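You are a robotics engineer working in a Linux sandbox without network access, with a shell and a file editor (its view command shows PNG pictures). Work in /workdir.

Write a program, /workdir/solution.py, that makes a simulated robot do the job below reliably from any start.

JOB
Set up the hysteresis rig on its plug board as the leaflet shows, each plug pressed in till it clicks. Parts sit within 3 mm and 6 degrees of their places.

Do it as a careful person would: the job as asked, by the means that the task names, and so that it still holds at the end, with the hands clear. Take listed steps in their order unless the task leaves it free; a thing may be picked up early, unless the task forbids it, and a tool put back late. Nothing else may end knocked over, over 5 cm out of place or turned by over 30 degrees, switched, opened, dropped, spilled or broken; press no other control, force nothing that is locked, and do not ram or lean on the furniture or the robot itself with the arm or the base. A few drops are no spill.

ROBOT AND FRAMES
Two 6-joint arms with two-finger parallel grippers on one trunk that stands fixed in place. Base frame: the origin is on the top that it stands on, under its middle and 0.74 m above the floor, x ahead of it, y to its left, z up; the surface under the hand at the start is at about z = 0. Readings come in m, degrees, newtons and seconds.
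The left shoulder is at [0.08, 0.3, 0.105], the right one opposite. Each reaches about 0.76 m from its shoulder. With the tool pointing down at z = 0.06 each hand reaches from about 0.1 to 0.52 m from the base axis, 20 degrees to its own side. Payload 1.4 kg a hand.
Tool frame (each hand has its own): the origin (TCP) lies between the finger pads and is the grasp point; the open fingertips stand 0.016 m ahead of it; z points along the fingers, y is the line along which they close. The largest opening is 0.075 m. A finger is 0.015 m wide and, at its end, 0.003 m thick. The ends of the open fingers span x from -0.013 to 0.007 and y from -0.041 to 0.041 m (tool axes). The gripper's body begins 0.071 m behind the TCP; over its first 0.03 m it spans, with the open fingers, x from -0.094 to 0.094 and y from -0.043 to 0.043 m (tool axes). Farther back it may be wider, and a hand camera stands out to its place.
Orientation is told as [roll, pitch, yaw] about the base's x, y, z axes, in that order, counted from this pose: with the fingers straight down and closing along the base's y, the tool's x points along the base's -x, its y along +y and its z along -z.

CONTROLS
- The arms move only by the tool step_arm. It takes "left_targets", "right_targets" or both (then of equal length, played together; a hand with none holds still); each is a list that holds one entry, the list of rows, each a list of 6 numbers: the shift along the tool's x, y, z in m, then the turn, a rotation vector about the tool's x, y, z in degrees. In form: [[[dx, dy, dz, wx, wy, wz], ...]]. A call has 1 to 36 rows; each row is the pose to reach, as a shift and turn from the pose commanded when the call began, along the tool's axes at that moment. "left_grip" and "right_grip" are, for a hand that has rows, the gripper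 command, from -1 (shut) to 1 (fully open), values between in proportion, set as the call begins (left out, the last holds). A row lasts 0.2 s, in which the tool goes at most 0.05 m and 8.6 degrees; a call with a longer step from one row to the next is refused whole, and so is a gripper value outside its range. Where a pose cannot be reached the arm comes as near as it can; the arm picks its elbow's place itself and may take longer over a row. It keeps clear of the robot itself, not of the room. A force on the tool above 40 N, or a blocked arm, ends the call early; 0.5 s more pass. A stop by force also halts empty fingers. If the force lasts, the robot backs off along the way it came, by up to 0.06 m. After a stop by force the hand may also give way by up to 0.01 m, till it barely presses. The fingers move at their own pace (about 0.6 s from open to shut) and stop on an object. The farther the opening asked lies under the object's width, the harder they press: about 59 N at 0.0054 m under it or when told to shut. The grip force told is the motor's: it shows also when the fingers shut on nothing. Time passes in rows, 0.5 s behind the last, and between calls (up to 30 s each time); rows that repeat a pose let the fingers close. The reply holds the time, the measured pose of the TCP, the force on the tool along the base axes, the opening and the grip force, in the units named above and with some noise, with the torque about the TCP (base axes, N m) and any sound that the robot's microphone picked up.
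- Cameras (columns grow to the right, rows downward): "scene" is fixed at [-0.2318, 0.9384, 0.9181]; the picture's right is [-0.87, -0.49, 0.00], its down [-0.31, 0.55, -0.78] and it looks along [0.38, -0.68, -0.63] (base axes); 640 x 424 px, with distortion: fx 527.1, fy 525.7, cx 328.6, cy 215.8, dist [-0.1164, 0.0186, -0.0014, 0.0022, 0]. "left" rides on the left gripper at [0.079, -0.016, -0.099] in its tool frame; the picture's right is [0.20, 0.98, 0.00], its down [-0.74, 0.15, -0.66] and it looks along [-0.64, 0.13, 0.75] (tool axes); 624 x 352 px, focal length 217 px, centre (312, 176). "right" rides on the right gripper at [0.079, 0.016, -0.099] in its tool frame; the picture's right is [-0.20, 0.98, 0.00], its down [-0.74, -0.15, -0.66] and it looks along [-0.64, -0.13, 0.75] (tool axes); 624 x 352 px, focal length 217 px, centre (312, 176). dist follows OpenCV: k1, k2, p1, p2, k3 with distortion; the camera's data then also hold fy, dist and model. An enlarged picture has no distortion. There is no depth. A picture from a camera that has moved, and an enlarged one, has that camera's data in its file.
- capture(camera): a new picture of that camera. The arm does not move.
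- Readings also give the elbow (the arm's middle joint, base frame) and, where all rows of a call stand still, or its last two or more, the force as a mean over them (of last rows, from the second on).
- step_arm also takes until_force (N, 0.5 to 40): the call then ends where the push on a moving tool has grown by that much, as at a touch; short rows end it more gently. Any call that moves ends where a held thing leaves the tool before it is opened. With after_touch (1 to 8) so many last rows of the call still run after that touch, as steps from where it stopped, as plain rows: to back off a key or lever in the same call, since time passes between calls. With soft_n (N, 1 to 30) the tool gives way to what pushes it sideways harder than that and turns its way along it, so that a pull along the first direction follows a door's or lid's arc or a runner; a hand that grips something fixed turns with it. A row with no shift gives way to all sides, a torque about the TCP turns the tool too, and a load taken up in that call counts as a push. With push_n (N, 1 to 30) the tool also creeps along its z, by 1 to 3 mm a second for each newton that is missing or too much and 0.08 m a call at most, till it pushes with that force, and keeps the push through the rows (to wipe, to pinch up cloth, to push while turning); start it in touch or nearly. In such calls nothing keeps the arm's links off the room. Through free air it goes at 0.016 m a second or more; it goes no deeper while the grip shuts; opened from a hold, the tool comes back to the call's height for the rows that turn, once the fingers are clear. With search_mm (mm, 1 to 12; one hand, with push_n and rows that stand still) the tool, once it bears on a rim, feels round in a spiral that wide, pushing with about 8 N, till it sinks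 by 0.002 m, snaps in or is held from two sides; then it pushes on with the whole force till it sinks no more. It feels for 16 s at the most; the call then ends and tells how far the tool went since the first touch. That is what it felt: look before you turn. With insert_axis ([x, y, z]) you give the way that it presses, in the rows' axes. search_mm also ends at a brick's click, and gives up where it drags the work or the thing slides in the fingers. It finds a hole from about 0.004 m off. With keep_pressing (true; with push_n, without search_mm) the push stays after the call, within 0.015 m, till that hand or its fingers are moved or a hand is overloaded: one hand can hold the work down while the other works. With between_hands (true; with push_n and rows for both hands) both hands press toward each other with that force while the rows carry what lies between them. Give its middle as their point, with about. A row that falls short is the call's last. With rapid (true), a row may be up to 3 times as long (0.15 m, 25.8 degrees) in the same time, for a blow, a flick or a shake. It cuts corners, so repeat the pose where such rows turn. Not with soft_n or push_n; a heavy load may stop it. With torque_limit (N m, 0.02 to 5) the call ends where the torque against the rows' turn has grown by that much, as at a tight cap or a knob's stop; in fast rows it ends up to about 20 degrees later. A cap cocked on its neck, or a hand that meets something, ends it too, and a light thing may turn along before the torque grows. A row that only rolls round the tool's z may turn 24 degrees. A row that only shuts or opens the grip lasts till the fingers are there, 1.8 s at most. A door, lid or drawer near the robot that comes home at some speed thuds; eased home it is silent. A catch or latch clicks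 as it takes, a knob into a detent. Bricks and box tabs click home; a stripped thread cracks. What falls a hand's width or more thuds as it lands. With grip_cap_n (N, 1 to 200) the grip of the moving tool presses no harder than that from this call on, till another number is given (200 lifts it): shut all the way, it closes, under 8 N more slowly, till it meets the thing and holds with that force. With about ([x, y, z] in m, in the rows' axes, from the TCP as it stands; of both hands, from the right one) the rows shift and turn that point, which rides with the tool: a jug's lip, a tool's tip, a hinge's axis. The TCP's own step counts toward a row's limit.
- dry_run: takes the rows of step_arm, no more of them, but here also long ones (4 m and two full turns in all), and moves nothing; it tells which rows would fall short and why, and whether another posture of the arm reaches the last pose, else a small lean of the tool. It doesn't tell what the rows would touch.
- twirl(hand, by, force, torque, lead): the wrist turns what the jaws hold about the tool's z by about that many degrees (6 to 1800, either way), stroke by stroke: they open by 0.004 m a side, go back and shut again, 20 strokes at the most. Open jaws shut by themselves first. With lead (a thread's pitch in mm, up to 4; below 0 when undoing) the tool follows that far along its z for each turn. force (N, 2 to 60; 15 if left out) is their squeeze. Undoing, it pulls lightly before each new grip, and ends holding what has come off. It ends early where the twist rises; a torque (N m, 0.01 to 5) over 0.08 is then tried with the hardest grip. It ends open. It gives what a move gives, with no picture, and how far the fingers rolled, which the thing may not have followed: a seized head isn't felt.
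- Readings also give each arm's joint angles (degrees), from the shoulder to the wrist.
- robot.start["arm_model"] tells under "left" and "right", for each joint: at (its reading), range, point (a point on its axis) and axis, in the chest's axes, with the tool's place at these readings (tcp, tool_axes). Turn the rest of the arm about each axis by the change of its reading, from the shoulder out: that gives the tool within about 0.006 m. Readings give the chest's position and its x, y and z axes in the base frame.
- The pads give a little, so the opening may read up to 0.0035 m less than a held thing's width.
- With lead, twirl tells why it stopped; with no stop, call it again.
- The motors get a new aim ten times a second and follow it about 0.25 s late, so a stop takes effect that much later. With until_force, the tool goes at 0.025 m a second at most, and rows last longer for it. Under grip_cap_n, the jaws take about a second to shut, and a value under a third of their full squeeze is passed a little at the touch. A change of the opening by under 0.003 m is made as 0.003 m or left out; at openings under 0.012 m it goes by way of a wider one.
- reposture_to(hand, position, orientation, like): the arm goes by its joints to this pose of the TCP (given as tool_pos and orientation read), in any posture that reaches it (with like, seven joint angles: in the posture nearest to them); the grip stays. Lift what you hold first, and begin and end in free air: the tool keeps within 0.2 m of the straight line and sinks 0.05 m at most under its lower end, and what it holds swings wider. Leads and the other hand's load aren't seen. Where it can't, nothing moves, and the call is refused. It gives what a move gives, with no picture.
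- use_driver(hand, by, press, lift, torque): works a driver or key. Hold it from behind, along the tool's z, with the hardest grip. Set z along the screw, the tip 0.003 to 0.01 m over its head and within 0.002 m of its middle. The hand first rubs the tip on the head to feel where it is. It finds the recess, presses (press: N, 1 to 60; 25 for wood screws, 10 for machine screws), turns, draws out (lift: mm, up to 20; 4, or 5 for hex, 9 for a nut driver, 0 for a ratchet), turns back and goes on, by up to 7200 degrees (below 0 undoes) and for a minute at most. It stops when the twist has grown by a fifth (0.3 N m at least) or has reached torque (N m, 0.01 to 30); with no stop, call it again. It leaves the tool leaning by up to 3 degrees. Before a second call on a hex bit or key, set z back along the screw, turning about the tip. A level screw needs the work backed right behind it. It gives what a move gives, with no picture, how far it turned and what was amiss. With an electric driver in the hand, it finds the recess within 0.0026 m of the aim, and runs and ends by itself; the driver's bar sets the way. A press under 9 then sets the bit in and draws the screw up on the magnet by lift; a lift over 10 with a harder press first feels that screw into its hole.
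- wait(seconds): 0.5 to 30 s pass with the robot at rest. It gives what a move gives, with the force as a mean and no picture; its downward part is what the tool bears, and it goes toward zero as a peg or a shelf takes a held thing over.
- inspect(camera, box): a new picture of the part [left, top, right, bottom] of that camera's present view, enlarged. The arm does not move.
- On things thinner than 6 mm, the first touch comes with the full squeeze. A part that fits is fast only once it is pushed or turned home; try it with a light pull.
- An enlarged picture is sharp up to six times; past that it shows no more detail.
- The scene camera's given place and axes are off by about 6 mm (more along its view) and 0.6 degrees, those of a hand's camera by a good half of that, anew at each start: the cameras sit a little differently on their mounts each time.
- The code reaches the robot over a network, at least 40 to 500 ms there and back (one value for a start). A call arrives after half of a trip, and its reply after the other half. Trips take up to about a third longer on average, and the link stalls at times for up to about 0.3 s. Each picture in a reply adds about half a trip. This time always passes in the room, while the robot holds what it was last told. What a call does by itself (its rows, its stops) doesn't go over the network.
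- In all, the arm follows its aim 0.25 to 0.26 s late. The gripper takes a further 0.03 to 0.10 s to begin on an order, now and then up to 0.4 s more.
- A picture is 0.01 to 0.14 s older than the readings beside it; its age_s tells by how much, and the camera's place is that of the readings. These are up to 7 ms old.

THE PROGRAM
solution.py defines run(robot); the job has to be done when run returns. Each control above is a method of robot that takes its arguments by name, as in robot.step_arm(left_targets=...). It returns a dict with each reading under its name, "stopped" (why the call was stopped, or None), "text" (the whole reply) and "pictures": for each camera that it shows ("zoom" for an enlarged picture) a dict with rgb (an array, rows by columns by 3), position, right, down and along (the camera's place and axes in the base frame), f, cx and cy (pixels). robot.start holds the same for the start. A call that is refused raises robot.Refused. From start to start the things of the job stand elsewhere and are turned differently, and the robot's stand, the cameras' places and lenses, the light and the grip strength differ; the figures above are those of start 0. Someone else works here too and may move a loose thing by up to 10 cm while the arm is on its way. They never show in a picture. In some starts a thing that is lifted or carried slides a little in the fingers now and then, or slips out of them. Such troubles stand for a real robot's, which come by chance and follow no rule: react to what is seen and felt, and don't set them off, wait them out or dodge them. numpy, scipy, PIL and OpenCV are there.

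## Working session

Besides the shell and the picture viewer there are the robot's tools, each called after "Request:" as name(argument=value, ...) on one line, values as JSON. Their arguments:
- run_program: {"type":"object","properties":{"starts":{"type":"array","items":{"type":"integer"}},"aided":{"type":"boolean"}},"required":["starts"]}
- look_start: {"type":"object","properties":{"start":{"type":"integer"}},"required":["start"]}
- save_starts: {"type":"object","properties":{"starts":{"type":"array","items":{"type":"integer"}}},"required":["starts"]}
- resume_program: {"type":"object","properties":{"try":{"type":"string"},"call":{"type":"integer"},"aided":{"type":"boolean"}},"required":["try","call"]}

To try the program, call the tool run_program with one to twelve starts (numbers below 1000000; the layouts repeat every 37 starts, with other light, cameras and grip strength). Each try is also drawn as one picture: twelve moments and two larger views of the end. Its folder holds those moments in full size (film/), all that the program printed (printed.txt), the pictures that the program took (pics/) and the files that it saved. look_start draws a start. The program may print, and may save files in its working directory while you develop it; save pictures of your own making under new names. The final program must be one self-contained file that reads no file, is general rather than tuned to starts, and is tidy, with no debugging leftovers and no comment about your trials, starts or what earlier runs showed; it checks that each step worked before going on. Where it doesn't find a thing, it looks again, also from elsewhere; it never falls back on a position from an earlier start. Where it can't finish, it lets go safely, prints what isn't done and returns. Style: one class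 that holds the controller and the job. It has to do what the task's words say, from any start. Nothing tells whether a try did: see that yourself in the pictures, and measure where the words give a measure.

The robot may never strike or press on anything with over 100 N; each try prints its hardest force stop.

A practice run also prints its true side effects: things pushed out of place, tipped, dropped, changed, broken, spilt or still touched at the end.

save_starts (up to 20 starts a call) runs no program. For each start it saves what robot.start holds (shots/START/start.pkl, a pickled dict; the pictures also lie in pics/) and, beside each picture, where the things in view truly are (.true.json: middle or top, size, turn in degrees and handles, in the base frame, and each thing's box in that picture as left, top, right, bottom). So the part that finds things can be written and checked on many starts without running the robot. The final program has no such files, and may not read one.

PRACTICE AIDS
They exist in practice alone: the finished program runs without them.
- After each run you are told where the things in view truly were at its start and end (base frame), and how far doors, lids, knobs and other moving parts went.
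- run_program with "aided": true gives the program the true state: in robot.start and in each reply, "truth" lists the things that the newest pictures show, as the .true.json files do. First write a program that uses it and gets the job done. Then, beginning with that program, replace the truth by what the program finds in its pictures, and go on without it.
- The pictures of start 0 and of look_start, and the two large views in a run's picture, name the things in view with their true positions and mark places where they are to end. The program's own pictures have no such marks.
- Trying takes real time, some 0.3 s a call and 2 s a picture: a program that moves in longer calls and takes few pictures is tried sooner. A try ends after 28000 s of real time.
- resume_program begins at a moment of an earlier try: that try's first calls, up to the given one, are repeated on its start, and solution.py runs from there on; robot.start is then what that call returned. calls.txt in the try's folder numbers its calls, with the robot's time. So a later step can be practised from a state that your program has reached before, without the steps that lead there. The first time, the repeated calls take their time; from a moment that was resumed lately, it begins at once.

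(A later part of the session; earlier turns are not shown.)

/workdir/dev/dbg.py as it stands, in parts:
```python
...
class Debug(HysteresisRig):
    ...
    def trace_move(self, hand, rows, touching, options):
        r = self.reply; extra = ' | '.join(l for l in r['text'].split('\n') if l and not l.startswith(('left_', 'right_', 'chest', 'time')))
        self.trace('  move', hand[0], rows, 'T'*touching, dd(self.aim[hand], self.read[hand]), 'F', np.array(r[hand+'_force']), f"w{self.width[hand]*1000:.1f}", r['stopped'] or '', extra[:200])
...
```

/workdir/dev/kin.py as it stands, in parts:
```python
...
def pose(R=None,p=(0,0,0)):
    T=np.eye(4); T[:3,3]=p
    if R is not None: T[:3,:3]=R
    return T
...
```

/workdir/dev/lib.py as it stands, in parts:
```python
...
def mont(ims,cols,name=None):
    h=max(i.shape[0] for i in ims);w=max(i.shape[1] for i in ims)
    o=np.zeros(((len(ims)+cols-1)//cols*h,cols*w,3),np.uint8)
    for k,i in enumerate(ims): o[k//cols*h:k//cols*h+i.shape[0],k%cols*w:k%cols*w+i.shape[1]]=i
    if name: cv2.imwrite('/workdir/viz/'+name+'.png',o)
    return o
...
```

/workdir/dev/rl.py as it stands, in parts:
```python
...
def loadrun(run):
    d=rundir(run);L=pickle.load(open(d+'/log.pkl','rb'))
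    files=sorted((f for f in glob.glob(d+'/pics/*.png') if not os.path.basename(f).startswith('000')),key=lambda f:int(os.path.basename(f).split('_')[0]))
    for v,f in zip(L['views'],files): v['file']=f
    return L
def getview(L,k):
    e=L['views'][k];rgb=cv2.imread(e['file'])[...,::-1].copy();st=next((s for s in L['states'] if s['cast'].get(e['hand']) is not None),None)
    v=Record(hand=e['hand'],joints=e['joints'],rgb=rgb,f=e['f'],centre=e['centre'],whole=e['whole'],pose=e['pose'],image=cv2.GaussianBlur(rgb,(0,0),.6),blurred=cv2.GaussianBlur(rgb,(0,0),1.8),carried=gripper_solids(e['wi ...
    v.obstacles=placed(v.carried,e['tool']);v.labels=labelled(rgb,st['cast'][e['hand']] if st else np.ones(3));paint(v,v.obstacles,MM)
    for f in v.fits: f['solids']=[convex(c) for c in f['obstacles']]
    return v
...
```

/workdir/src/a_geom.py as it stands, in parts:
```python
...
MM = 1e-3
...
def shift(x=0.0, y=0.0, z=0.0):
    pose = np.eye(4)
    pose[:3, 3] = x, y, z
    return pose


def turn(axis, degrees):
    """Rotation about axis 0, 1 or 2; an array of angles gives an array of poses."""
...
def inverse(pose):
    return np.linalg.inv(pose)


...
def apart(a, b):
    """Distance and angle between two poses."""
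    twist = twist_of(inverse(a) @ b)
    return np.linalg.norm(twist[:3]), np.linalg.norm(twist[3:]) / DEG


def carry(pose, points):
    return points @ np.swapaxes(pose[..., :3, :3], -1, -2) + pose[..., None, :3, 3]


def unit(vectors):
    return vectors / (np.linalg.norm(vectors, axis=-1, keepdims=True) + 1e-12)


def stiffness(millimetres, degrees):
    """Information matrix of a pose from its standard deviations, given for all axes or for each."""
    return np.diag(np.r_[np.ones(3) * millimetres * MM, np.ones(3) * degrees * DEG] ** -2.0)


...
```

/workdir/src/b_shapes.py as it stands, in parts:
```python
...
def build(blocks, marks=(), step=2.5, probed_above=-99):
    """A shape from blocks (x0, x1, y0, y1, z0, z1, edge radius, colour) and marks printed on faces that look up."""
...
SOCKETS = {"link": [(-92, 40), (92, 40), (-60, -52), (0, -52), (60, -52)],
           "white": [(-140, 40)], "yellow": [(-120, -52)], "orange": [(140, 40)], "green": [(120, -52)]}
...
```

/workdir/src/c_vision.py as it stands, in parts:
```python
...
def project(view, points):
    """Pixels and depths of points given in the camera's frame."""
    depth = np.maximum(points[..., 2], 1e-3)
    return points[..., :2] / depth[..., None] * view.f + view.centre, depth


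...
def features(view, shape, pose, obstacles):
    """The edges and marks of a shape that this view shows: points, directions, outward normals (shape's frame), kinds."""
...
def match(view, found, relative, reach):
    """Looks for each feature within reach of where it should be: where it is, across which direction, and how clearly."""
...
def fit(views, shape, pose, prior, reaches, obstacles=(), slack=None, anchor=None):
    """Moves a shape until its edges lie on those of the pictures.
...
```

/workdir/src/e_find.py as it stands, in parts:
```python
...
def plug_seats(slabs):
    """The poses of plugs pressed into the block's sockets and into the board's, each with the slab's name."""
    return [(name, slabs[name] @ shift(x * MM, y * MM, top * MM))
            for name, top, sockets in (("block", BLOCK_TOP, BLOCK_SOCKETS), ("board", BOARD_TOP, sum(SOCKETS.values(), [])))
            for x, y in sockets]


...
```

Request:
run_program(starts=[3,5,6,7,8,11,12,14])

```text
start 3: the program ran to its end; ended at 263 s after 172 calls; force stops 0; side effects: none; picture: runs/016_start3/film.png
truly, at the start (base frame, m): plug board middle [0.358, -0.068, 0.019], turned -94.0 degrees; ferrite core middle [0.442, 0.164, 0.043], turned -36.0 degrees; red coil middle [0.356, 0.199, 0.028], turned -92.0 degrees; blue coil middle [0.461, 0.322, 0.026], turned -101.0 degrees; ferrite yoke middle [0.266, 0.221, 0.022], turned -33.0 degrees; fuse plug middle [0.355, -0.392, 0.027], turned -90.0 degrees; yellow resistor plug middle [0.289, -0.34, 0.027], turned -90.0 degrees; orange resistor plug middle [0.479, -0.43, 0.009], turned 160.0 degrees; capacitor plug middle [0.355, -0.288, 0.027], turned -90.0 degrees; link plug middle [0.289, -0.288, 0.027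], turned -90.0 degrees; link plug middle [0.433, -0.458, 0.009], turned 10.0 degrees; link plug middle [0.355, -0.34, 0.027], turned -90.0 degrees; link plug middle [0.421, -0.34, 0.027], turned -90.0 degrees; link plug middle [0.495, -0.335, 0.009], turned -116.0 degrees; plug block middle [0.355, -0.34, 0.01], turned -90.0 degrees; coil board middle [0.352, 0.242, 0.004], turned -92.0 degrees
truly, at the end (base frame, m): plug board middle [0.358, -0.068, 0.019], turned -94.0 degrees; ferrite core middle [0.442, 0.164, 0.043], turned -36.0 degrees; red coil middle [0.356, 0.199, 0.028], turned -92.0 degrees; blue coil middle [0.495, 0.36, 0.02], turned -98.0 degrees; ferrite yoke middle [0.266, 0.221, 0.022], turned -33.0 degrees; fuse plug middle [0.355, -0.392, 0.027], turned -90.0 degrees; yellow resistor plug middle [0.289, -0.34, 0.027], turned -90.0 degrees; orange resistor plug middle [0.479, -0.43, 0.009], turned 160.0 degrees; capacitor plug middle [0.355, -0.288, 0.027], turned -90.0 degrees; link plug middle [0.289, -0.288, 0.027], turned -90.0 degrees; link plug middle [0.433, -0.458, 0.009], turned 10.0 degrees; link plug middle [0.355, -0.34, 0.027], turned -90.0 degrees; link plug middle [0.421, -0.34, 0.027], turned -90.0 degrees; link plug middle [0.495, -0.335, 0.009], turned -116.0 degrees; coil board middle [0.352, 0.242, 0.004], turned -92.0 degrees; plug block middle [0.355, -0.34, 0.01], turned -90.0 degrees
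done 0 cpu 30

start 5: the program ran to its end; ended at 275 s after 173 calls; force stops 0; side effects: none; picture: runs/016_start5/film.png
truly, at the start (base frame, m): plug board middle [0.364, 0.017, 0.019], turned -88.0 degrees; ferrite core middle [0.427, 0.338, 0.043], turned -150.0 degrees; red coil middle [0.423, 0.252, 0.028], turned 73.0 degrees; blue coil middle [0.348, 0.337, 0.028], turned -92.0 degrees; ferrite yoke middle [0.259, 0.323, 0.022], turned -57.0 degrees; fuse plug middle [0.355, -0.342, 0.027], turned -90.0 degrees; yellow resistor plug middle [0.289, -0.29, 0.027], turned -90.0 degrees; orange resistor plug middle [0.421, -0.238, 0.027], turned -90.0 degrees; capacitor plug middle [0.245, -0.188, 0.009], turned 176.0 degrees; link plug middle [0.23, -0.253, 0.009], turned 89.0 degrees; link plug middle [0.207, -0.369, 0.009], turned 115.0 degrees; link plug middle [0.355, -0.29, 0.027], turned -90.0 degrees; link plug middle [0.421, -0.29, 0.027], turned -90.0 degrees; link plug middle [0.303, -0.411, 0.009], turned -155.0 degrees; plug block middle [0.355, -0.29, 0.01], turned -90.0 degrees; coil board middle [0.342, 0.295, 0.004], turned -92.0 degrees
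truly, at the end (base frame, m): plug board middle [0.364, 0.017, 0.019], turned -88.0 degrees; ferrite core middle [0.427, 0.338, 0.043], turned -150.0 degrees; red coil middle [0.423, 0.252, 0.028], turned 73.0 degrees; ferrite yoke middle [0.259, 0.323, 0.022], turned -57.0 degrees; fuse plug middle [0.355, -0.342, 0.027], turned -90.0 degrees; yellow resistor plug middle [0.289, -0.29, 0.027], turned -90.0 degrees; orange resistor plug middle [0.421, -0.238, 0.027], turned -90.0 degrees; capacitor plug middle [0.245, -0.188, 0.009], turned 176.0 degrees; link plug middle [0.23, -0.253, 0.009], turned 89.0 degrees; link plug middle [0.207, -0.369, 0.009], turned 115.0 degrees; link plug middle [0.355, -0.29, 0.027], turned -90.0 degrees; link plug middle [0.421, -0.29, 0.027], turned -90.0 degrees; link plug middle [0.303, -0.411, 0.009], turned -155.0 degrees; yellow lens cloth middle [0.28, -0.582, 0.022], its own corners [[0.246, -0.501, 0.001], [0.237, -0.574, 0.018], [0.296, -0.715, 0.001], [0.249, -0.598, 0.028]], 18% lying open; plug block middle [0.355, -0.29, 0.01], turned -90.0 degrees; blue t-shirt middle [0.287, 0.573, 0.044], its own corners (two of the hem, then the upper outer ends) [[0.193, 0.564, 0.004], [0.297, 0.591, 0.002], [0.207, 0.443, 0.012], [0.218, 0.632, 0.001]], the middle of its top edge [0.397, 0.54, 0.005], 12% lying open
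done 0 cpu 31

start 6: the program ran to its end; ended at 332 s after 198 calls; force stops 0; side effects: none; picture: runs/016_start6/film.png
truly, at the start (base frame, m): plug board middle [0.375, 0.05, 0.019], turned -90.0 degrees; ferrite core middle [0.425, 0.362, 0.043], turned 157.0 degrees; red coil middle [0.33, 0.261, 0.028], turned 76.0 degrees; blue coil middle [0.399, 0.437, 0.026], turned 153.0 degrees; ferrite yoke middle [0.285, 0.369, 0.022], turned -121.0 degrees; fuse plug middle [0.344, -0.271, 0.027], turned -102.0 degrees; yellow resistor plug middle [0.235, -0.153, 0.009], turned -64.0 degrees; orange resistor plug middle [0.484, -0.235, 0.009], turned -69.0 degrees; capacitor plug middle [0.209, -0.185, 0.009], turned 140.0 degrees; link plug middle [0.416, -0.363, 0.009], turned -36.0 degrees; link plug middle [0.28, -0.257, 0.027], turned -102.0 degrees; link plug middle [0.355, -0.22, 0.027], turned -102.0 degrees; link plug middle [0.42, -0.234, 0.027], turned -102.0 degrees; link plug middle [0.409, -0.285, 0.027], turned -102.0 degrees; coil board middle [0.362, 0.343, 0.004], turned -93.0 degrees; plug block middle [0.355, -0.22, 0.01], turned -102.0 degrees
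truly, at the end (base frame, m): plug board middle [0.375, 0.05, 0.019], turned -90.0 degrees; ferrite core middle [0.425, 0.362, 0.043], turned 157.0 degrees; red coil middle [0.33, 0.261, 0.028], turned 76.0 degrees; blue coil middle [0.399, 0.437, 0.026], turned 153.0 degrees; ferrite yoke middle [0.285, 0.369, 0.022], turned -121.0 degrees; fuse plug middle [0.344, -0.271, 0.027], turned -102.0 degrees; yellow resistor plug middle [0.235, -0.153, 0.009], turned -64.0 degrees; orange resistor plug middle [0.484, -0.235, 0.009], turned -69.0 degrees; capacitor plug middle [0.209, -0.185, 0.009], turned 140.0 degrees; link plug middle [0.416, -0.363, 0.009], turned -36.0 degrees; link plug middle [0.28, -0.257, 0.027], turned -102.0 degrees; link plug middle [0.355, -0.22, 0.027], turned -102.0 degrees; link plug middle [0.42, -0.234, 0.027], turned -102.0 degrees; link plug middle [0.409, -0.285, 0.027], turned -102.0 degrees; coil board middle [0.362, 0.343, 0.004], turned -93.0 degrees; yellow lens cloth middle [0.28, -0.532, 0.022], its own corners [[0.246, -0.451, 0.001], [0.237, -0.524, 0.018], [0.296, -0.665, 0.001], [0.249, -0.548, 0.028]], 18% lying open
done 0 cpu 36

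start 7: the program ran to its end; ended at 280 s after 164 calls; force stops 0; side effects: none; picture: runs/016_start7/film.png
truly, at the start (base frame, m): plug board middle [0.368, 0.064, 0.019], turned -89.0 degrees; ferrite core middle [0.34, 0.418, 0.043], turned -3.0 degrees; red coil middle [0.361, 0.3, 0.028], turned -37.0 degrees; blue coil middle [0.344, 0.369, 0.028], turned -177.0 degrees; ferrite yoke middle [0.25, 0.347, 0.019], turned -24.0 degrees; fuse plug middle [0.284, -0.367, 0.009], turned -127.0 degrees; yellow resistor plug middle [0.415, -0.131, 0.009], turned 173.0 degrees; orange resistor plug middle [0.464, -0.136, 0.009], turned 174.0 degrees; capacitor plug middle [0.345, -0.131, 0.009], turned -137.0 degrees; link plug middle [0.205, -0.212, 0.009], turned 180.0 degrees; link plug middle [0.289, -0.292, 0.027], turned -90.0 degrees; link plug middle [0.355, -0.24, 0.027], turned -90.0 degrees; link plug middle [0.498, -0.308, 0.009], turned -169.0 degrees; link plug middle [0.421, -0.292, 0.027], turned -90.0 degrees; plug block middle [0.355, -0.24, 0.01], turned -90.0 degrees; coil board middle [0.349, 0.351, 0.004], turned -87.0 degrees
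truly, at the end (base frame, m): plug board middle [0.368, 0.064, 0.019], turned -89.0 degrees; ferrite core middle [0.34, 0.418, 0.043], turned -3.0 degrees; red coil middle [0.361, 0.3, 0.028], turned -37.0 degrees; blue coil middle [0.344, 0.369, 0.028], turned -177.0 degrees; ferrite yoke middle [0.25, 0.347, 0.019], turned -24.0 degrees; fuse plug middle [0.284, -0.367, 0.009], turned -127.0 degrees; yellow resistor plug middle [0.415, -0.131, 0.009], turned 173.0 degrees; orange resistor plug middle [0.464, -0.136, 0.009], turned 174.0 degrees; capacitor plug middle [0.345, -0.131, 0.009], turned -137.0 degrees; link plug middle [0.205, -0.212, 0.009], turned 180.0 degrees; link plug middle [0.289, -0.292, 0.027], turned -90.0 degrees; link plug middle [0.355, -0.24, 0.027], turned -90.0 degrees; link plug middle [0.498, -0.308, 0.009], turned -169.0 degrees; link plug middle [0.421, -0.292, 0.027], turned -90.0 degrees; coil board middle [0.348, 0.351, 0.004], turned -87.0 degrees; blue t-shirt middle [0.287, 0.623, 0.044], its own corners (two of the hem, then the upper outer ends) [[0.193, 0.614, 0.003], [0.297, 0.641, 0.002], [0.206, 0.494, 0.012], [0.218, 0.682, 0.001]], the middle of its top edge [0.397, 0.59, 0.005], 12% lying open
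done 0 cpu 33

start 8: the program ran to its end; ended at 412 s after 204 calls; force stops 0; side effects: none; picture: runs/016_start8/film.png
truly, at the start (base frame, m): plug board middle [0.315, 0.054, 0.019], turned -6.0 degrees; ferrite core middle [0.356, 0.394, 0.043], turned 64.0 degrees; red coil middle [0.343, 0.255, 0.026], turned -70.0 degrees; blue coil middle [0.451, 0.445, 0.025], turned -81.0 degrees; ferrite yoke middle [0.268, 0.384, 0.022], turned 148.0 degrees; fuse plug middle [0.491, -0.296, 0.009], turned -20.0 degrees; yellow resistor plug middle [0.289, -0.24, 0.027], turned -90.0 degrees; orange resistor plug middle [0.421, -0.188, 0.027], turned -90.0 degrees; capacitor plug middle [0.355, -0.188, 0.027], turned -90.0 degrees; link plug middle [0.481, -0.241, 0.009], turned 120.0 degrees; link plug middle [0.413, -0.344, 0.009], turned -37.0 degrees; link plug middle [0.355, -0.24, 0.027], turned -90.0 degrees; link plug middle [0.421, -0.24, 0.027], turned -90.0 degrees; link plug middle [0.421, -0.292, 0.027], turned -90.0 degrees; plug block middle [0.355, -0.24, 0.01], turned -90.0 degrees; coil board middle [0.351, 0.35, 0.004], turned -93.0 degrees
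truly, at the end (base frame, m): plug board middle [0.315, 0.054, 0.019], turned -6.0 degrees; ferrite core middle [0.356, 0.394, 0.043], turned 64.0 degrees; red coil middle [0.343, 0.255, 0.026], turned -70.0 degrees; blue coil middle [0.451, 0.445, 0.025], turned -81.0 degrees; ferrite yoke middle [0.268, 0.384, 0.022], turned 148.0 degrees; fuse plug middle [0.491, -0.296, 0.009], turned -20.0 degrees; yellow resistor plug middle [0.289, -0.24, 0.027], turned -90.0 degrees; orange resistor plug middle [0.421, -0.188, 0.027], turned -90.0 degrees; link plug middle [0.481, -0.241, 0.009], turned 120.0 degrees; link plug middle [0.413, -0.344, 0.009], turned -37.0 degrees; link plug middle [0.355, -0.24, 0.027], turned -90.0 degrees; link plug middle [0.421, -0.24, 0.027], turned -90.0 degrees; link plug middle [0.421, -0.292, 0.027], turned -90.0 degrees; plug block middle [0.355, -0.24, 0.01], turned -90.0 degrees; hysteresis rig leaflet middle [0.619, -0.193, 0.133], turned -91.0 degrees; coil board middle [0.351, 0.35, 0.004], turned -93.0 degrees
done 0 cpu 68

start 11: the program ran to its end; ended at 284 s after 162 calls; force stops 0; side effects: none; picture: runs/016_start11/film.png
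truly, at the start (base frame, m): plug board middle [0.375, 0.05, 0.019], turned -90.0 degrees; ferrite core middle [0.443, 0.365, 0.043], turned -70.0 degrees; red coil middle [0.323, 0.244, 0.026], turned 86.0 degrees; blue coil middle [0.431, 0.259, 0.028], turned 21.0 degrees; ferrite yoke middle [0.265, 0.377, 0.022], turned 127.0 degrees; fuse plug middle [0.206, -0.17, 0.009], turned -102.0 degrees; yellow resistor plug middle [0.289, -0.24, 0.027], turned -90.0 degrees; orange resistor plug middle [0.494, -0.225, 0.009], turned -172.0 degrees; capacitor plug middle [0.355, -0.188, 0.027], turned -90.0 degrees; link plug middle [0.289, -0.188, 0.027], turned -90.0 degrees; link plug middle [0.289, -0.292, 0.027], turned -90.0 degrees; link plug middle [0.411, -0.361, 0.009], turned -12.0 degrees; link plug middle [0.437, -0.135, 0.009], turned -2.0 degrees; link plug middle [0.481, -0.313, 0.009], turned -94.0 degrees; plug block middle [0.355, -0.24, 0.01], turned -90.0 degrees; coil board middle [0.355, 0.34, 0.004], turned -90.0 degrees
truly, at the end (base frame, m): plug board middle [0.375, 0.05, 0.019], turned -90.0 degrees; ferrite core middle [0.443, 0.365, 0.043], turned -70.0 degrees; red coil middle [0.323, 0.244, 0.026], turned 86.0 degrees; blue coil middle [0.431, 0.259, 0.028], turned 21.0 degrees; ferrite yoke middle [0.265, 0.377, 0.022], turned 127.0 degrees; fuse plug middle [0.206, -0.17, 0.009], turned -102.0 degrees; yellow resistor plug middle [0.289, -0.24, 0.027], turned -90.0 degrees; orange resistor plug middle [0.494, -0.225, 0.009], turned -172.0 degrees; capacitor plug middle [0.355, -0.188, 0.027], turned -90.0 degrees; link plug middle [0.289, -0.188, 0.027], turned -90.0 degrees; link plug middle [0.289, -0.292, 0.027], turned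 -90.0 degrees; link plug middle [0.411, -0.361, 0.009], turned -12.0 degrees; link plug middle [0.437, -0.135, 0.009], turned -2.0 degrees; link plug middle [0.481, -0.313, 0.009], turned -94.0 degrees; coil board middle [0.355, 0.34, 0.004], turned -90.0 degrees; yellow lens cloth middle [0.28, -0.532, 0.021], its own corners [[0.246, -0.451, 0.001], [0.237, -0.524, 0.018], [0.297, -0.665, 0.001], [0.249, -0.548, 0.027]], 19% lying open
done 0 cpu 42

start 12: the program ran to its end; ended at 303 s after 174 calls; force stops 0; side effects: none; picture: runs/016_start12/film.png
truly, at the start (base frame, m): plug board middle [0.365, 0.06, 0.019], turned -90.0 degrees; ferrite core middle [0.301, 0.429, 0.043], turned -178.0 degrees; red coil middle [0.363, 0.312, 0.028], turned -99.0 degrees; blue coil middle [0.387, 0.426, 0.028], turned 172.0 degrees; ferrite yoke middle [0.257, 0.331, 0.019], turned 3.0 degrees; fuse plug middle [0.358, -0.299, 0.027], turned -87.0 degrees; yellow resistor plug middle [0.461, -0.363, 0.009], turned -1.0 degrees; orange resistor plug middle [0.48, -0.182, 0.009], turned 158.0 degrees; capacitor plug middle [0.322, -0.141, 0.009], turned -20.0 degrees; link plug middle [0.287, -0.198, 0.027], turned -87.0 degrees; link plug middle [0.219, -0.339, 0.009], turned -55.0 degrees; link plug middle [0.355, -0.247, 0.027], turned -87.0 degrees; link plug middle [0.421, -0.244, 0.027], turned -87.0 degrees; link plug middle [0.381, -0.138, 0.009], turned 89.0 degrees; coil board middle [0.365, 0.355, 0.004], turned -99.0 degrees; plug block middle [0.355, -0.247, 0.01], turned -87.0 degrees
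truly, at the end (base frame, m): plug board middle [0.365, 0.06, 0.019], turned -90.0 degrees; ferrite core middle [0.301, 0.429, 0.043], turned -178.0 degrees; red coil middle [0.363, 0.312, 0.028], turned -99.0 degrees; blue coil middle [0.387, 0.426, 0.028], turned 172.0 degrees; ferrite yoke middle [0.257, 0.331, 0.019], turned 3.0 degrees; fuse plug middle [0.358, -0.299, 0.027], turned -87.0 degrees; yellow resistor plug middle [0.461, -0.363, 0.009], turned -1.0 degrees; orange resistor plug middle [0.48, -0.182, 0.009], turned 158.0 degrees; capacitor plug middle [0.322, -0.141, 0.009], turned -20.0 degrees; link plug middle [0.287, -0.198, 0.027], turned -87.0 degrees; link plug middle [0.219, -0.339, 0.009], turned -55.0 degrees; link plug middle [0.355, -0.247, 0.027], turned -87.0 degrees; link plug middle [0.421, -0.244, 0.027], turned -87.0 degrees; link plug middle [0.381, -0.138, 0.009], turned 89.0 degrees; plug block middle [0.355, -0.247, 0.01], turned -87.0 degrees; hysteresis rig leaflet middle [0.603, -0.183, 0.133], turned -87.0 degrees
done 0 cpu 33

start 14: the program ran to its end; ended at 328 s after 174 calls; force stops 0; side effects: none; picture: runs/016_start14/film.png
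truly, at the start (base frame, m): plug board middle [0.27, 0.031, 0.019], turned -6.0 degrees; ferrite core middle [0.387, 0.277, 0.043], turned -51.0 degrees; red coil middle [0.234, 0.19, 0.025], turned 123.0 degrees; blue coil middle [0.278, 0.342, 0.028], turned -80.0 degrees; ferrite yoke middle [0.196, 0.297, 0.022], turned 97.0 degrees; fuse plug middle [0.275, -0.415, 0.009], turned 54.0 degrees; yellow resistor plug middle [0.409, -0.168, 0.009], turned -46.0 degrees; orange resistor plug middle [0.371, -0.238, 0.027], turned -90.0 degrees; capacitor plug middle [0.384, -0.42, 0.009], turned -27.0 degrees; link plug middle [0.155, -0.349, 0.009], turned 76.0 degrees; link plug middle [0.239, -0.342, 0.027], turned -90.0 degrees; link plug middle [0.225, -0.165, 0.009], turned -125.0 degrees; link plug middle [0.371, -0.29, 0.027], turned -90.0 degrees; link plug middle [0.371, -0.342, 0.027], turned -90.0 degrees; plug block middle [0.305, -0.29, 0.01], turned -90.0 degrees; coil board middle [0.281, 0.299, 0.004], turned -80.0 degrees
truly, at the end (base frame, m): plug board middle [0.27, 0.031, 0.019], turned -6.0 degrees; ferrite core middle [0.387, 0.277, 0.043], turned -51.0 degrees; red coil middle [0.234, 0.19, 0.025], turned 123.0 degrees; blue coil middle [0.278, 0.342, 0.028], turned -80.0 degrees; ferrite yoke middle [0.196, 0.297, 0.022], turned 97.0 degrees; fuse plug middle [0.275, -0.415, 0.009], turned 54.0 degrees; yellow resistor plug middle [0.409, -0.168, 0.009], turned -46.0 degrees; orange resistor plug middle [0.371, -0.238, 0.027], turned -90.0 degrees; capacitor plug middle [0.384, -0.42, 0.009], turned -27.0 degrees; link plug middle [0.155, -0.349, 0.009], turned 76.0 degrees; link plug middle [0.239, -0.342, 0.027], turned -90.0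 degrees; link plug middle [0.225, -0.165, 0.009], turned -125.0 degrees; link plug middle [0.371, -0.29, 0.027], turned -90.0 degrees; link plug middle [0.371, -0.342, 0.027], turned -90.0 degrees; plug block middle [0.305, -0.29, 0.01], turned -90.0 degrees; blue t-shirt middle [0.236, 0.573, 0.041], its own corners (two of the hem, then the upper outer ends) [[0.143, 0.564, 0.003], [0.247, 0.591, 0.002], [0.157, 0.443, 0.012], [0.168, 0.632, 0.001]], the middle of its top edge [0.347, 0.54, 0.005], 12% lying open
done 0 cpu 32
```

```bash
cd /workdir && export OMP_NUM_THREADS=1; sed -i "s/'chest', 'time')))/'chest', 'time', 'left joints', 'right joints')))/" dev/dbg.py; grep -h "ERR" runs/016_*/trace.txt | sort | cut -d' ' -f2- | sort | uniq -c; for s in 3 5 6 7 8 11 12 14; do echo "== $s"; grep " parts" runs/016_start$s/trace.txt | sed 's/\[[^]]*\]//g'; done; for k in link white yellow orange green core yoke red blue block; do echo $k; grep -h " fit .* $k " runs/016_*/trace.txt | awk '{printf "%s/%s ", $5,$7}'; echo; done
```

```text
      2 ERR the arm fell short
      1 ERR the block is not where it was
      3 ERR the blue coil is not where it was
      1 ERR the fuse plug is not where it was
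      1 ERR the link plug is not where it was
== 3
72 parts white^:0.82 link^:0.64 link^:0.70 yellow^:0.90 green^:0.84 link^:0.85 core:0.70 yoke:0.68 red:0.62 blue:0.61 orange:0.79 link:0.70 link:0.74
== 5
75 parts white^:0.82 link^:0.69 link^:0.77 yellow^:0.94 orange^:0.96 core:0.73 yoke:0.73 red:0.66 blue:0.63 green:0.78 link:0.67 link:0.67 link:0.73
== 6
79 parts link^:0.67 white^:0.83 link^:0.72 link^:0.66 link^:0.77 core:0.77 red:0.63 blue:0.65 orange:0.69 yellow:0.68 green:0.70 link:0.63 yoke:0.70
== 7
82 parts link^:0.76 link^:0.82 link^:0.78 yoke:0.69 red:0.75 blue:0.65 orange:0.67 yellow:0.63 green:0.66 white:0.52 link:0.64 link:0.66 core:0.74
== 8
86 parts link^:0.73 link^:0.70 link^:0.73 yellow^:0.89 orange^:0.92 green^:0.85 core:0.77 yoke:0.70 red:0.66 blue:0.54 link:0.63 link:0.54 white:0.22
135 parts link^:0.73 link^:0.70 link^:0.73 yellow^:0.89 orange^:0.92 green^:0.85 core:0.77 yoke:0.70 red:0.66 blue:0.54 link:0.63 link:0.54
178 parts link^:0.73 link^:0.70 link^:0.73 yellow^:0.89 orange^:0.92 green^:0.85 core:0.77 yoke:0.70 red:0.66 blue:0.54 link:0.63 link:0.54
== 11
81 parts link^:0.79 yellow^:0.88 green^:0.91 link^:0.83 core:0.74 yoke:0.75 red:0.68 blue:0.65 orange:0.69 white:0.48 link:0.57 link:0.58 link:0.40
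117 parts link^:0.79 yellow^:0.88 green^:0.91 link^:0.83 core:0.74 yoke:0.75 red:0.68 blue:0.65 orange:0.69 white:0.48 link:0.57 link:0.58 link:0.54
== 12
85 parts white^:0.89 link^:0.72 link^:0.70 link^:0.83 core:0.81 yoke:0.66 red:0.60 blue:0.63 orange:0.73 yellow:0.75 green:0.74 link:0.62 link:0.62
== 14
92 parts link^:0.72 link^:0.77 link^:0.80 orange^:0.89 core:0.80 yoke:0.70 red:0.66 blue:0.68 yellow:0.63 green:0.74 white:0.55 link:0.74 link:0.67
link
0.81/c1.00 0.79/c0.57 0.71/c1.00 0.88/c1.00 0.76/c0.91 0.70/c0.57 0.70/c0.85 0.66/c0.57 0.83/c1.00 0.64/c0.57 0.76/c0.89 0.76/c0.64 0.76/c0.89 0.66/c0.57 0.73/c0.67 0.71/c0.64 0.71/c0.62 0.68/c0.88 0.66/c0.64 0.66/c0.74 0.80/c0.71 0.70/c1.00 0.75/c0.64 0.71/c0.79 0.81/c0.64 0.63/c0.68 0.90/c1.00 0.81/c1.00 0.68/c1.00 0.70/c0.84 0.66/c0.79 0.69/c0.95 0.68/c0.71 0.64/c0.74 0.88/c0.86 0.61/c0.64 0.71/c0.71 0.63/c0.81 0.76/c0.88 0.83/c0.89 0.84/c0.71 0.77/c1.00 0.76/c0.64 0.72/c1.00 0.80/c0.71 0.73/c0.76 0.82/c0.64 0.66/c0.64 0.80/c0.71 0.63/c0.76 0.80/c0.64 0.82/c1.00 0.37/c0.00 
white
0.67/c0.64 0.87/c1.00 0.65/c0.65 0.72/c1.00 0.65/c0.82 0.86/c1.00 0.62/c0.50 0.87/c1.00 0.50/c0.36 0.86/c1.00 
yellow
0.66/c0.63 0.86/c0.64 0.82/c1.00 0.69/c1.00 0.64/c0.86 0.75/c0.56 0.62/c0.89 0.85/c0.64 0.71/c0.95 0.65/c1.00 0.56/c0.64 0.85/c0.57 
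orange
0.63/c1.00 0.77/c0.95 0.75/c1.00 0.84/c1.00 0.67/c1.00 0.80/c0.71 0.71/c0.91 0.64/c1.00 0.80/c0.95 0.86/c1.00 0.73/c0.95 0.86/c0.64 
green
0.63/c0.42 0.87/c0.64 0.66/c0.73 0.88/c1.00 0.73/c1.00 0.71/c1.00 0.84/c0.83 0.83/c0.95 0.57/c0.50 0.84/c0.71 
core
0.63/c1.00 0.78/c1.00 0.77/c1.00 0.71/c1.00 0.80/c1.00 0.85/c1.00 0.76/c1.00 0.79/c1.00 0.89/c1.00 0.78/c0.92 0.88/c1.00 0.90/c1.00 0.86/c0.91 0.86/c1.00 0.81/c1.00 0.74/c0.90 0.90/c1.00 0.91/c1.00 0.81/c1.00 0.85/c1.00 0.77/c1.00 0.71/c1.00 0.77/c1.00 
yoke
0.67/c1.00 0.76/c1.00 0.65/c1.00 0.68/c1.00 0.76/c1.00 0.66/c1.00 0.68/c1.00 0.80/c1.00 0.77/c1.00 0.67/c1.00 0.77/c1.00 0.67/c0.94 0.66/c1.00 0.73/c1.00 0.83/c1.00 0.78/c1.00 0.65/c1.00 0.67/c1.00 0.73/c1.00 0.72/c1.00 0.67/c0.88 0.84/c1.00 0.75/c1.00 
red
0.78/c1.00 0.80/c1.00 0.72/c1.00 0.66/c0.69 0.74/c1.00 0.79/c1.00 0.54/c0.51 0.90/c1.00 0.87/c1.00 0.61/c1.00 0.80/c1.00 0.84/c1.00 0.69/c1.00 0.90/c1.00 0.75/c1.00 0.68/c0.78 0.86/c1.00 0.76/c1.00 0.58/c0.50 0.85/c1.00 0.74/c1.00 0.66/c1.00 0.75/c1.00 0.78/c1.00 
blue
0.67/c1.00 0.74/c1.00 0.75/c1.00 0.64/c0.94 0.90/c1.00 0.75/c1.00 0.87/c1.00 0.81/c1.00 0.79/c1.00 0.63/c0.83 0.14/c0.00 0.11/c0.00 0.70/c1.00 0.89/c1.00 0.72/c0.94 0.62/c1.00 0.89/c1.00 0.80/c1.00 0.66/c1.00 0.84/c1.00 0.74/c1.00 0.00/c0.00 0.74/c1.00 0.75/c1.00 
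block
0.76/c0.92 0.60/c1.00 0.77/c1.00 0.50/c1.00 0.74/c1.00 0.70/c1.00 0.73/c1.00 0.67/c1.00 0.81/c1.00 0.65/c1.00 0.73/c1.00 0.44/c1.00 0.67/c1.00 0.61/c1.00 0.72/c1.00 0.62/c1.00 0.74/c1.00 0.61/c1.00 0.72/c0.89 0.61/c1.00 0.72/c1.00 0.61/c1.00 0.65/c0.67 0.65/c1.00 0.84/c1.00 0.68/c1.00 0.73/c1.00 0.40/c1.00 0.81/c1.00 0.68/c1.00 0.84/c1.00 0.62/c1.00 0.86/c1.00 0.79/c1.00 0.77/c1.00 0.88/c1.00 0.77/c1.00 0.70/c0.88 0.74/c1.00 0.60/c1.00 0.73/c1.00 0.59/c1.00 0.71/c0.93 0.54/c1.00 0.70/c1.00 0.68/c1.00 0.71/c1.00 0.74/c1.00 0.77/c1.00 0.79/c1.00 0.73/c1.00 0.73/c1.00 0.72/c1.00 0.72/c1.00 0.73/c1.00 0.69/c1.00 0.71/c1.00 0.61/c1.00 0.74/c1.00 0.51/c1.00 0.74/c1.00 0.52/c1.00 0.74/c1.00 0.69/c1.00 0.71/c1.00 0.61/c1.00 0.78/c1.00 0.64/c1.00 0.70/c1.00 0.59/c1.00 0.80/c1.00 0.82/c1.00 0.74/c1.00 0.81/c1.00 
```

```bash
cd /workdir && cat > dev/b2.py <<'E'
exec(open('/workdir/dev/rl.py').read())
def dataset(pattern='016_*'):
    out=[]
    for d in sorted(glob.glob('/workdir/runs/'+pattern)):
        L=loadrun(os.path.basename(d))
        for k,e in enumerate(L['views']):
            fs=e['fits']
            if len(fs)==2 and fs[0]['kind'] in('block','board') and fs[1]['kind'] in SOCKETS and fs[0]['score']>.55:
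                v=getview(L,k);slab,part=v.fits
                seats=[s@turn(2,a) for n,s in plug_seats({'block':slab['pose'],'board':slab['pose']}) if n==slab['kind'] for a in (0,180)]
                T=min(seats,key=lambda s:apart(s,part['pose'])[0]+apart(s,part['pose'])[1]*1e-4)
                out.append(Record(run=os.path.basename(d),k=k,v=v,kind=part['kind'],seat=T,solids=part['solids'],found=part['pose']))
    return out
if __name__=='__main__':
  D=dataset();ims=[]
  for kind in SOCKETS:
    for e in [e for e in D if e.kind==kind][:4]:
        v=e.v;c=project(v,carry(inverse(v.pose)@e.seat,np.array([[0,0,.014]])))[0][0].astype(int)
        S=2;im=cv2.resize(v.rgb[...,::-1],None,fx=S,fy=S,interpolation=cv2.INTER_CUBIC)
        ims.append(im[max(c[1]-70,0)*S:(c[1]+70)*S,max(c[0]-80,0)*S:(c[0]+80)*S])
    r=np.array([np.r_[(e.found[:3,3]-e.seat[:3,3])@unit(e.seat[:3,3]-e.v.pose[:3,3])*1000] for e in D if e.kind==kind]).ravel();print(kind,r.round(1))
  mont(ims,4,'f')
E
python dev/b2.py
```

```text
link [2.4 2.5 2.  1.4 1.7 2.2 1.3 2.4 2.1 2.5 1.  2.7 2.1 1.9 1.  2.2 2.4 1.4 1.9 1.1 2.5 0.4 2.3 1.7 2.4 2.7 2.6 2.3 2.9 1.6 2.3 2.1 2.8 1.6 2.7 2.2 1.7 0.7 0.6 0.7 1.1 2. ]
white [-0.3  1.8 -1.2  1.8 -0.6  1.5 -0.1  1.5]
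yellow [ 2.3 -0.2  0.8  1.9  1.5  1.6]
orange [ 2.8  1.4 -0.1  0.9  2.1  0.8]
green [2.7 1.  2.3 1.5 1.9 1.3]
```

View /workdir/viz/f.png

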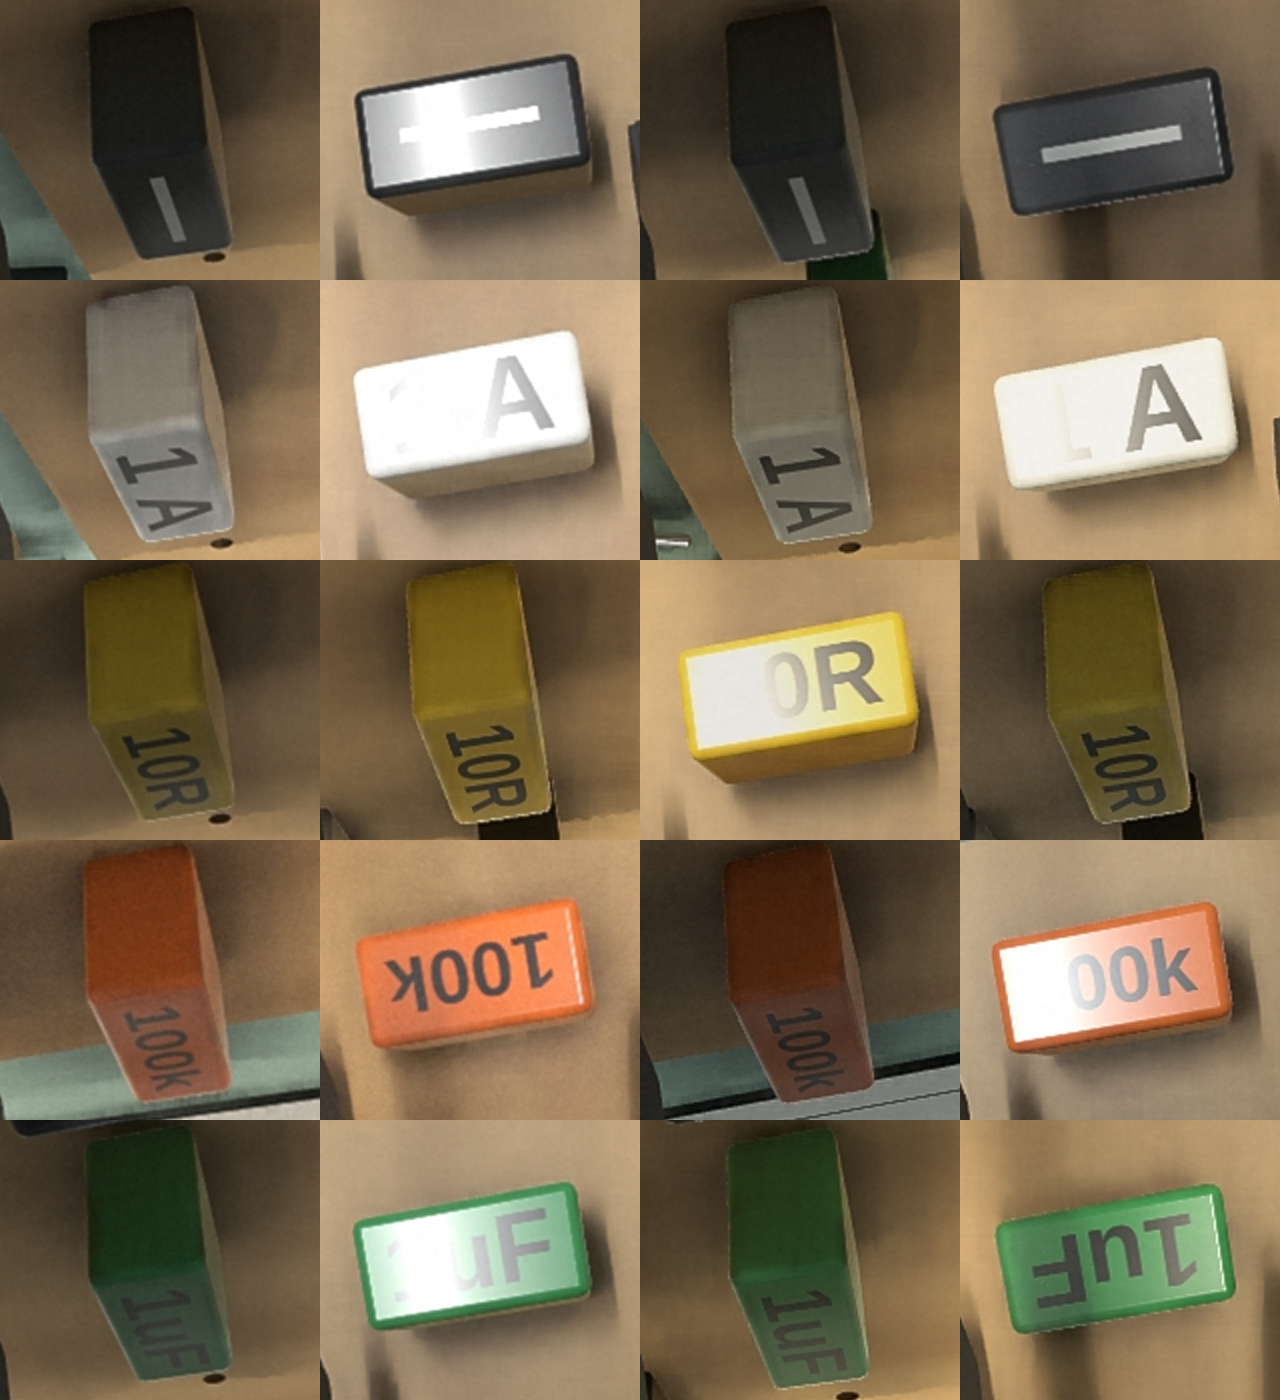

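```bash
cd /workdir && cat > dev/b3.py <<'E'
__name__='x';exec(open('/workdir/dev/b2.py').read())
D=dataset()
def make(colour,w=9,l=18,top=28,bot=0,r=1.7,bl=11.1,bw=1.25):
    pins = [(-2, 2, y - 2, y + 2, -14, 0, 1.9, "metal") for y in (-9.5, 9.5)]
    bar = [(-bw, bw, -bl, bl, top, top+.1, 0, "white")] if colour == "dark" else []
    return build([(-w, w, -l, l, bot, top, r, colour)] + pins + bar, step=2)
def col(kind): return 'dark' if kind=='link' else kind
def resid(e,sh):
    T=fit([e.v],sh,e.seat,stiffness((.4,.4,.05),(.3,.3,1)),(2,1.2,.8),e.solids).pose
    f=features(e.v,sh,T,e.solids+e.v.obstacles);rel=inverse(e.v.pose)@T
    m=match(e.v,f,rel,1*MM);px,d=project(e.v,carry(rel,m.point));err=((m.pixel-px)*m.across).sum(1)*d/e.v.f/MM
    return f,m,err
def score(p,E):
    sh={k:make(col(k),**p) for k in {e.kind for e in E}};tot=n=0
    for e in E:
        f,m,err=resid(e,sh[e.kind]);w=m.weight;tot+=(w*m.clear*np.exp(-.5*(err/.2)**2)).sum();n+=w.sum()
    return tot/n
def bias(p,E,sig=3):
    sh={k:make(col(k),**p) for k in {e.kind for e in E}};out=[]
    for e in E:
        f=fit([e.v],sh[e.kind],e.seat,stiffness(sig,2),(2,1.2,1,1),e.solids)
        c=shift(z=.014);out.append(((f.pose@c)[:3,3]-(e.seat@c)[:3,3])@unit((e.seat@c)[:3,3]-e.v.pose[:3,3])*1000)
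    return np.array(out)
if len(sys.argv)>1:
  E=[e for e in D if (e.kind=='link')==(sys.argv[1]=='link')]
  p=dict(w=9,l=18,top=28,bot=0,r=1.7,bl=11.1,bw=1.25)
  for rnd in range(3):
    for k in (['r','bl','bw','w','l','top','bot'] if sys.argv[1]=='link' else ['r','w','l','top','bot']):
        st=np.array([-.4,-.2,-.1,0,.1,.2,.4])*(2 if k=='r' else 1);sc=[score({**p,k:p[k]+d},E) for d in st];p[k]=round(p[k]+st[np.argmax(sc)],2)
    print(p,max(sc));b=bias(p,E);print(b.mean(),b.std(),b.round(1),flush=True)
E
(python dev/b3.py link > /tmp/l.txt &  python dev/b3.py other > /tmp/o.txt; wait); cat /tmp/l.txt /tmp/o.txt | sed 's/np.float64//g'
```

```text
{'w': (8.8), 'l': (17.9), 'top': (28.0), 'bot': (0.1), 'r': (2.5), 'bl': (10.7), 'bw': (0.85)} 0.7355636361204406
-0.13030013343173125 2.193264989338768 [-0.2  0.3 -0.7 -1.3 -0.8 -0.4 -0.4 -0.3  8.9 -1.6 -1.4 -0.1  8.6 -0.3 -2.   0.2  0.   1.2 -2.5 -0.4 -1.  -2.1 -0.1  0.2  0.2  0.8 -0.2  0.6 -1.5 -0.1  0.2  1.3 -1.6
 -0.7  0.5 -1.3 -1.4 -1.1 -3.1 -0.3 -1.3 -0.4]
{'w': (8.8), 'l': (17.9), 'top': (27.8), 'bot': (0.1), 'r': (2.3), 'bl': (10.3), 'bw': (0.45)} 0.7444210172440334
0.12163057539615284 2.130284797244943 [-0.1  0.4 -0.7 -1.2 -0.9 -0.3 -0.4 -0.3  9.  -0.9 -0.8  0.1  8.8 -0.5 -1.8  0.2  0.   1.5 -0.5 -0.4 -0.8 -1.8 -0.2  0.5  0.2 -0.1  0.1  0.7 -0.6  0.9  0.2  1.5 -0.1
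 -0.6  0.3  0.5 -1.  -0.8 -2.8  0.6 -1.7 -0.7]
{'w': (8.8), 'l': (17.9), 'top': (27.8), 'bot': (0.1), 'r': (2.3), 'bl': (9.9), 'bw': (0.05)} 0.7444210172440334
0.12163057539615284 2.130284797244943 [-0.1  0.4 -0.7 -1.2 -0.9 -0.3 -0.4 -0.3  9.  -0.9 -0.8  0.1  8.8 -0.5 -1.8  0.2  0.   1.5 -0.5 -0.4 -0.8 -1.8 -0.2  0.5  0.2 -0.1  0.1  0.7 -0.6  0.9  0.2  1.5 -0.1
 -0.6  0.3  0.5 -1.  -0.8 -2.8  0.6 -1.7 -0.7]
{'w': (8.9), 'l': (18.0), 'top': (27.6), 'bot': (-0.2), 'r': (2.5), 'bl': 11.1, 'bw': 1.25} 0.6963644477495289
-0.7221744707636739 2.107751343516435 [-0.3  0.5  0.5 -3.1  0.1  0.7  4.4 -3.6  0.4 -3.8  0.5  0.1 -0.2 -4.3  0.4 -0.8 -6.2 -0.6 -3.   0.7 -0.9 -0.7  0.4 -0.7 -0.2  1. ]
{'w': (8.9), 'l': (18.0), 'top': (27.6), 'bot': (-0.2), 'r': (2.5), 'bl': 11.1, 'bw': 1.25} 0.6963644477495289
-0.7221744707636739 2.107751343516435 [-0.3  0.5  0.5 -3.1  0.1  0.7  4.4 -3.6  0.4 -3.8  0.5  0.1 -0.2 -4.3  0.4 -0.8 -6.2 -0.6 -3.   0.7 -0.9 -0.7  0.4 -0.7 -0.2  1. ]
{'w': (8.9), 'l': (18.0), 'top': (27.6), 'bot': (-0.2), 'r': (2.5), 'bl': 11.1, 'bw': 1.25} 0.6963644477495289
-0.7221744707636739 2.107751343516435 [-0.3  0.5  0.5 -3.1  0.1  0.7  4.4 -3.6  0.4 -3.8  0.5  0.1 -0.2 -4.3  0.4 -0.8 -6.2 -0.6 -3.   0.7 -0.9 -0.7  0.4 -0.7 -0.2  1. ]
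```

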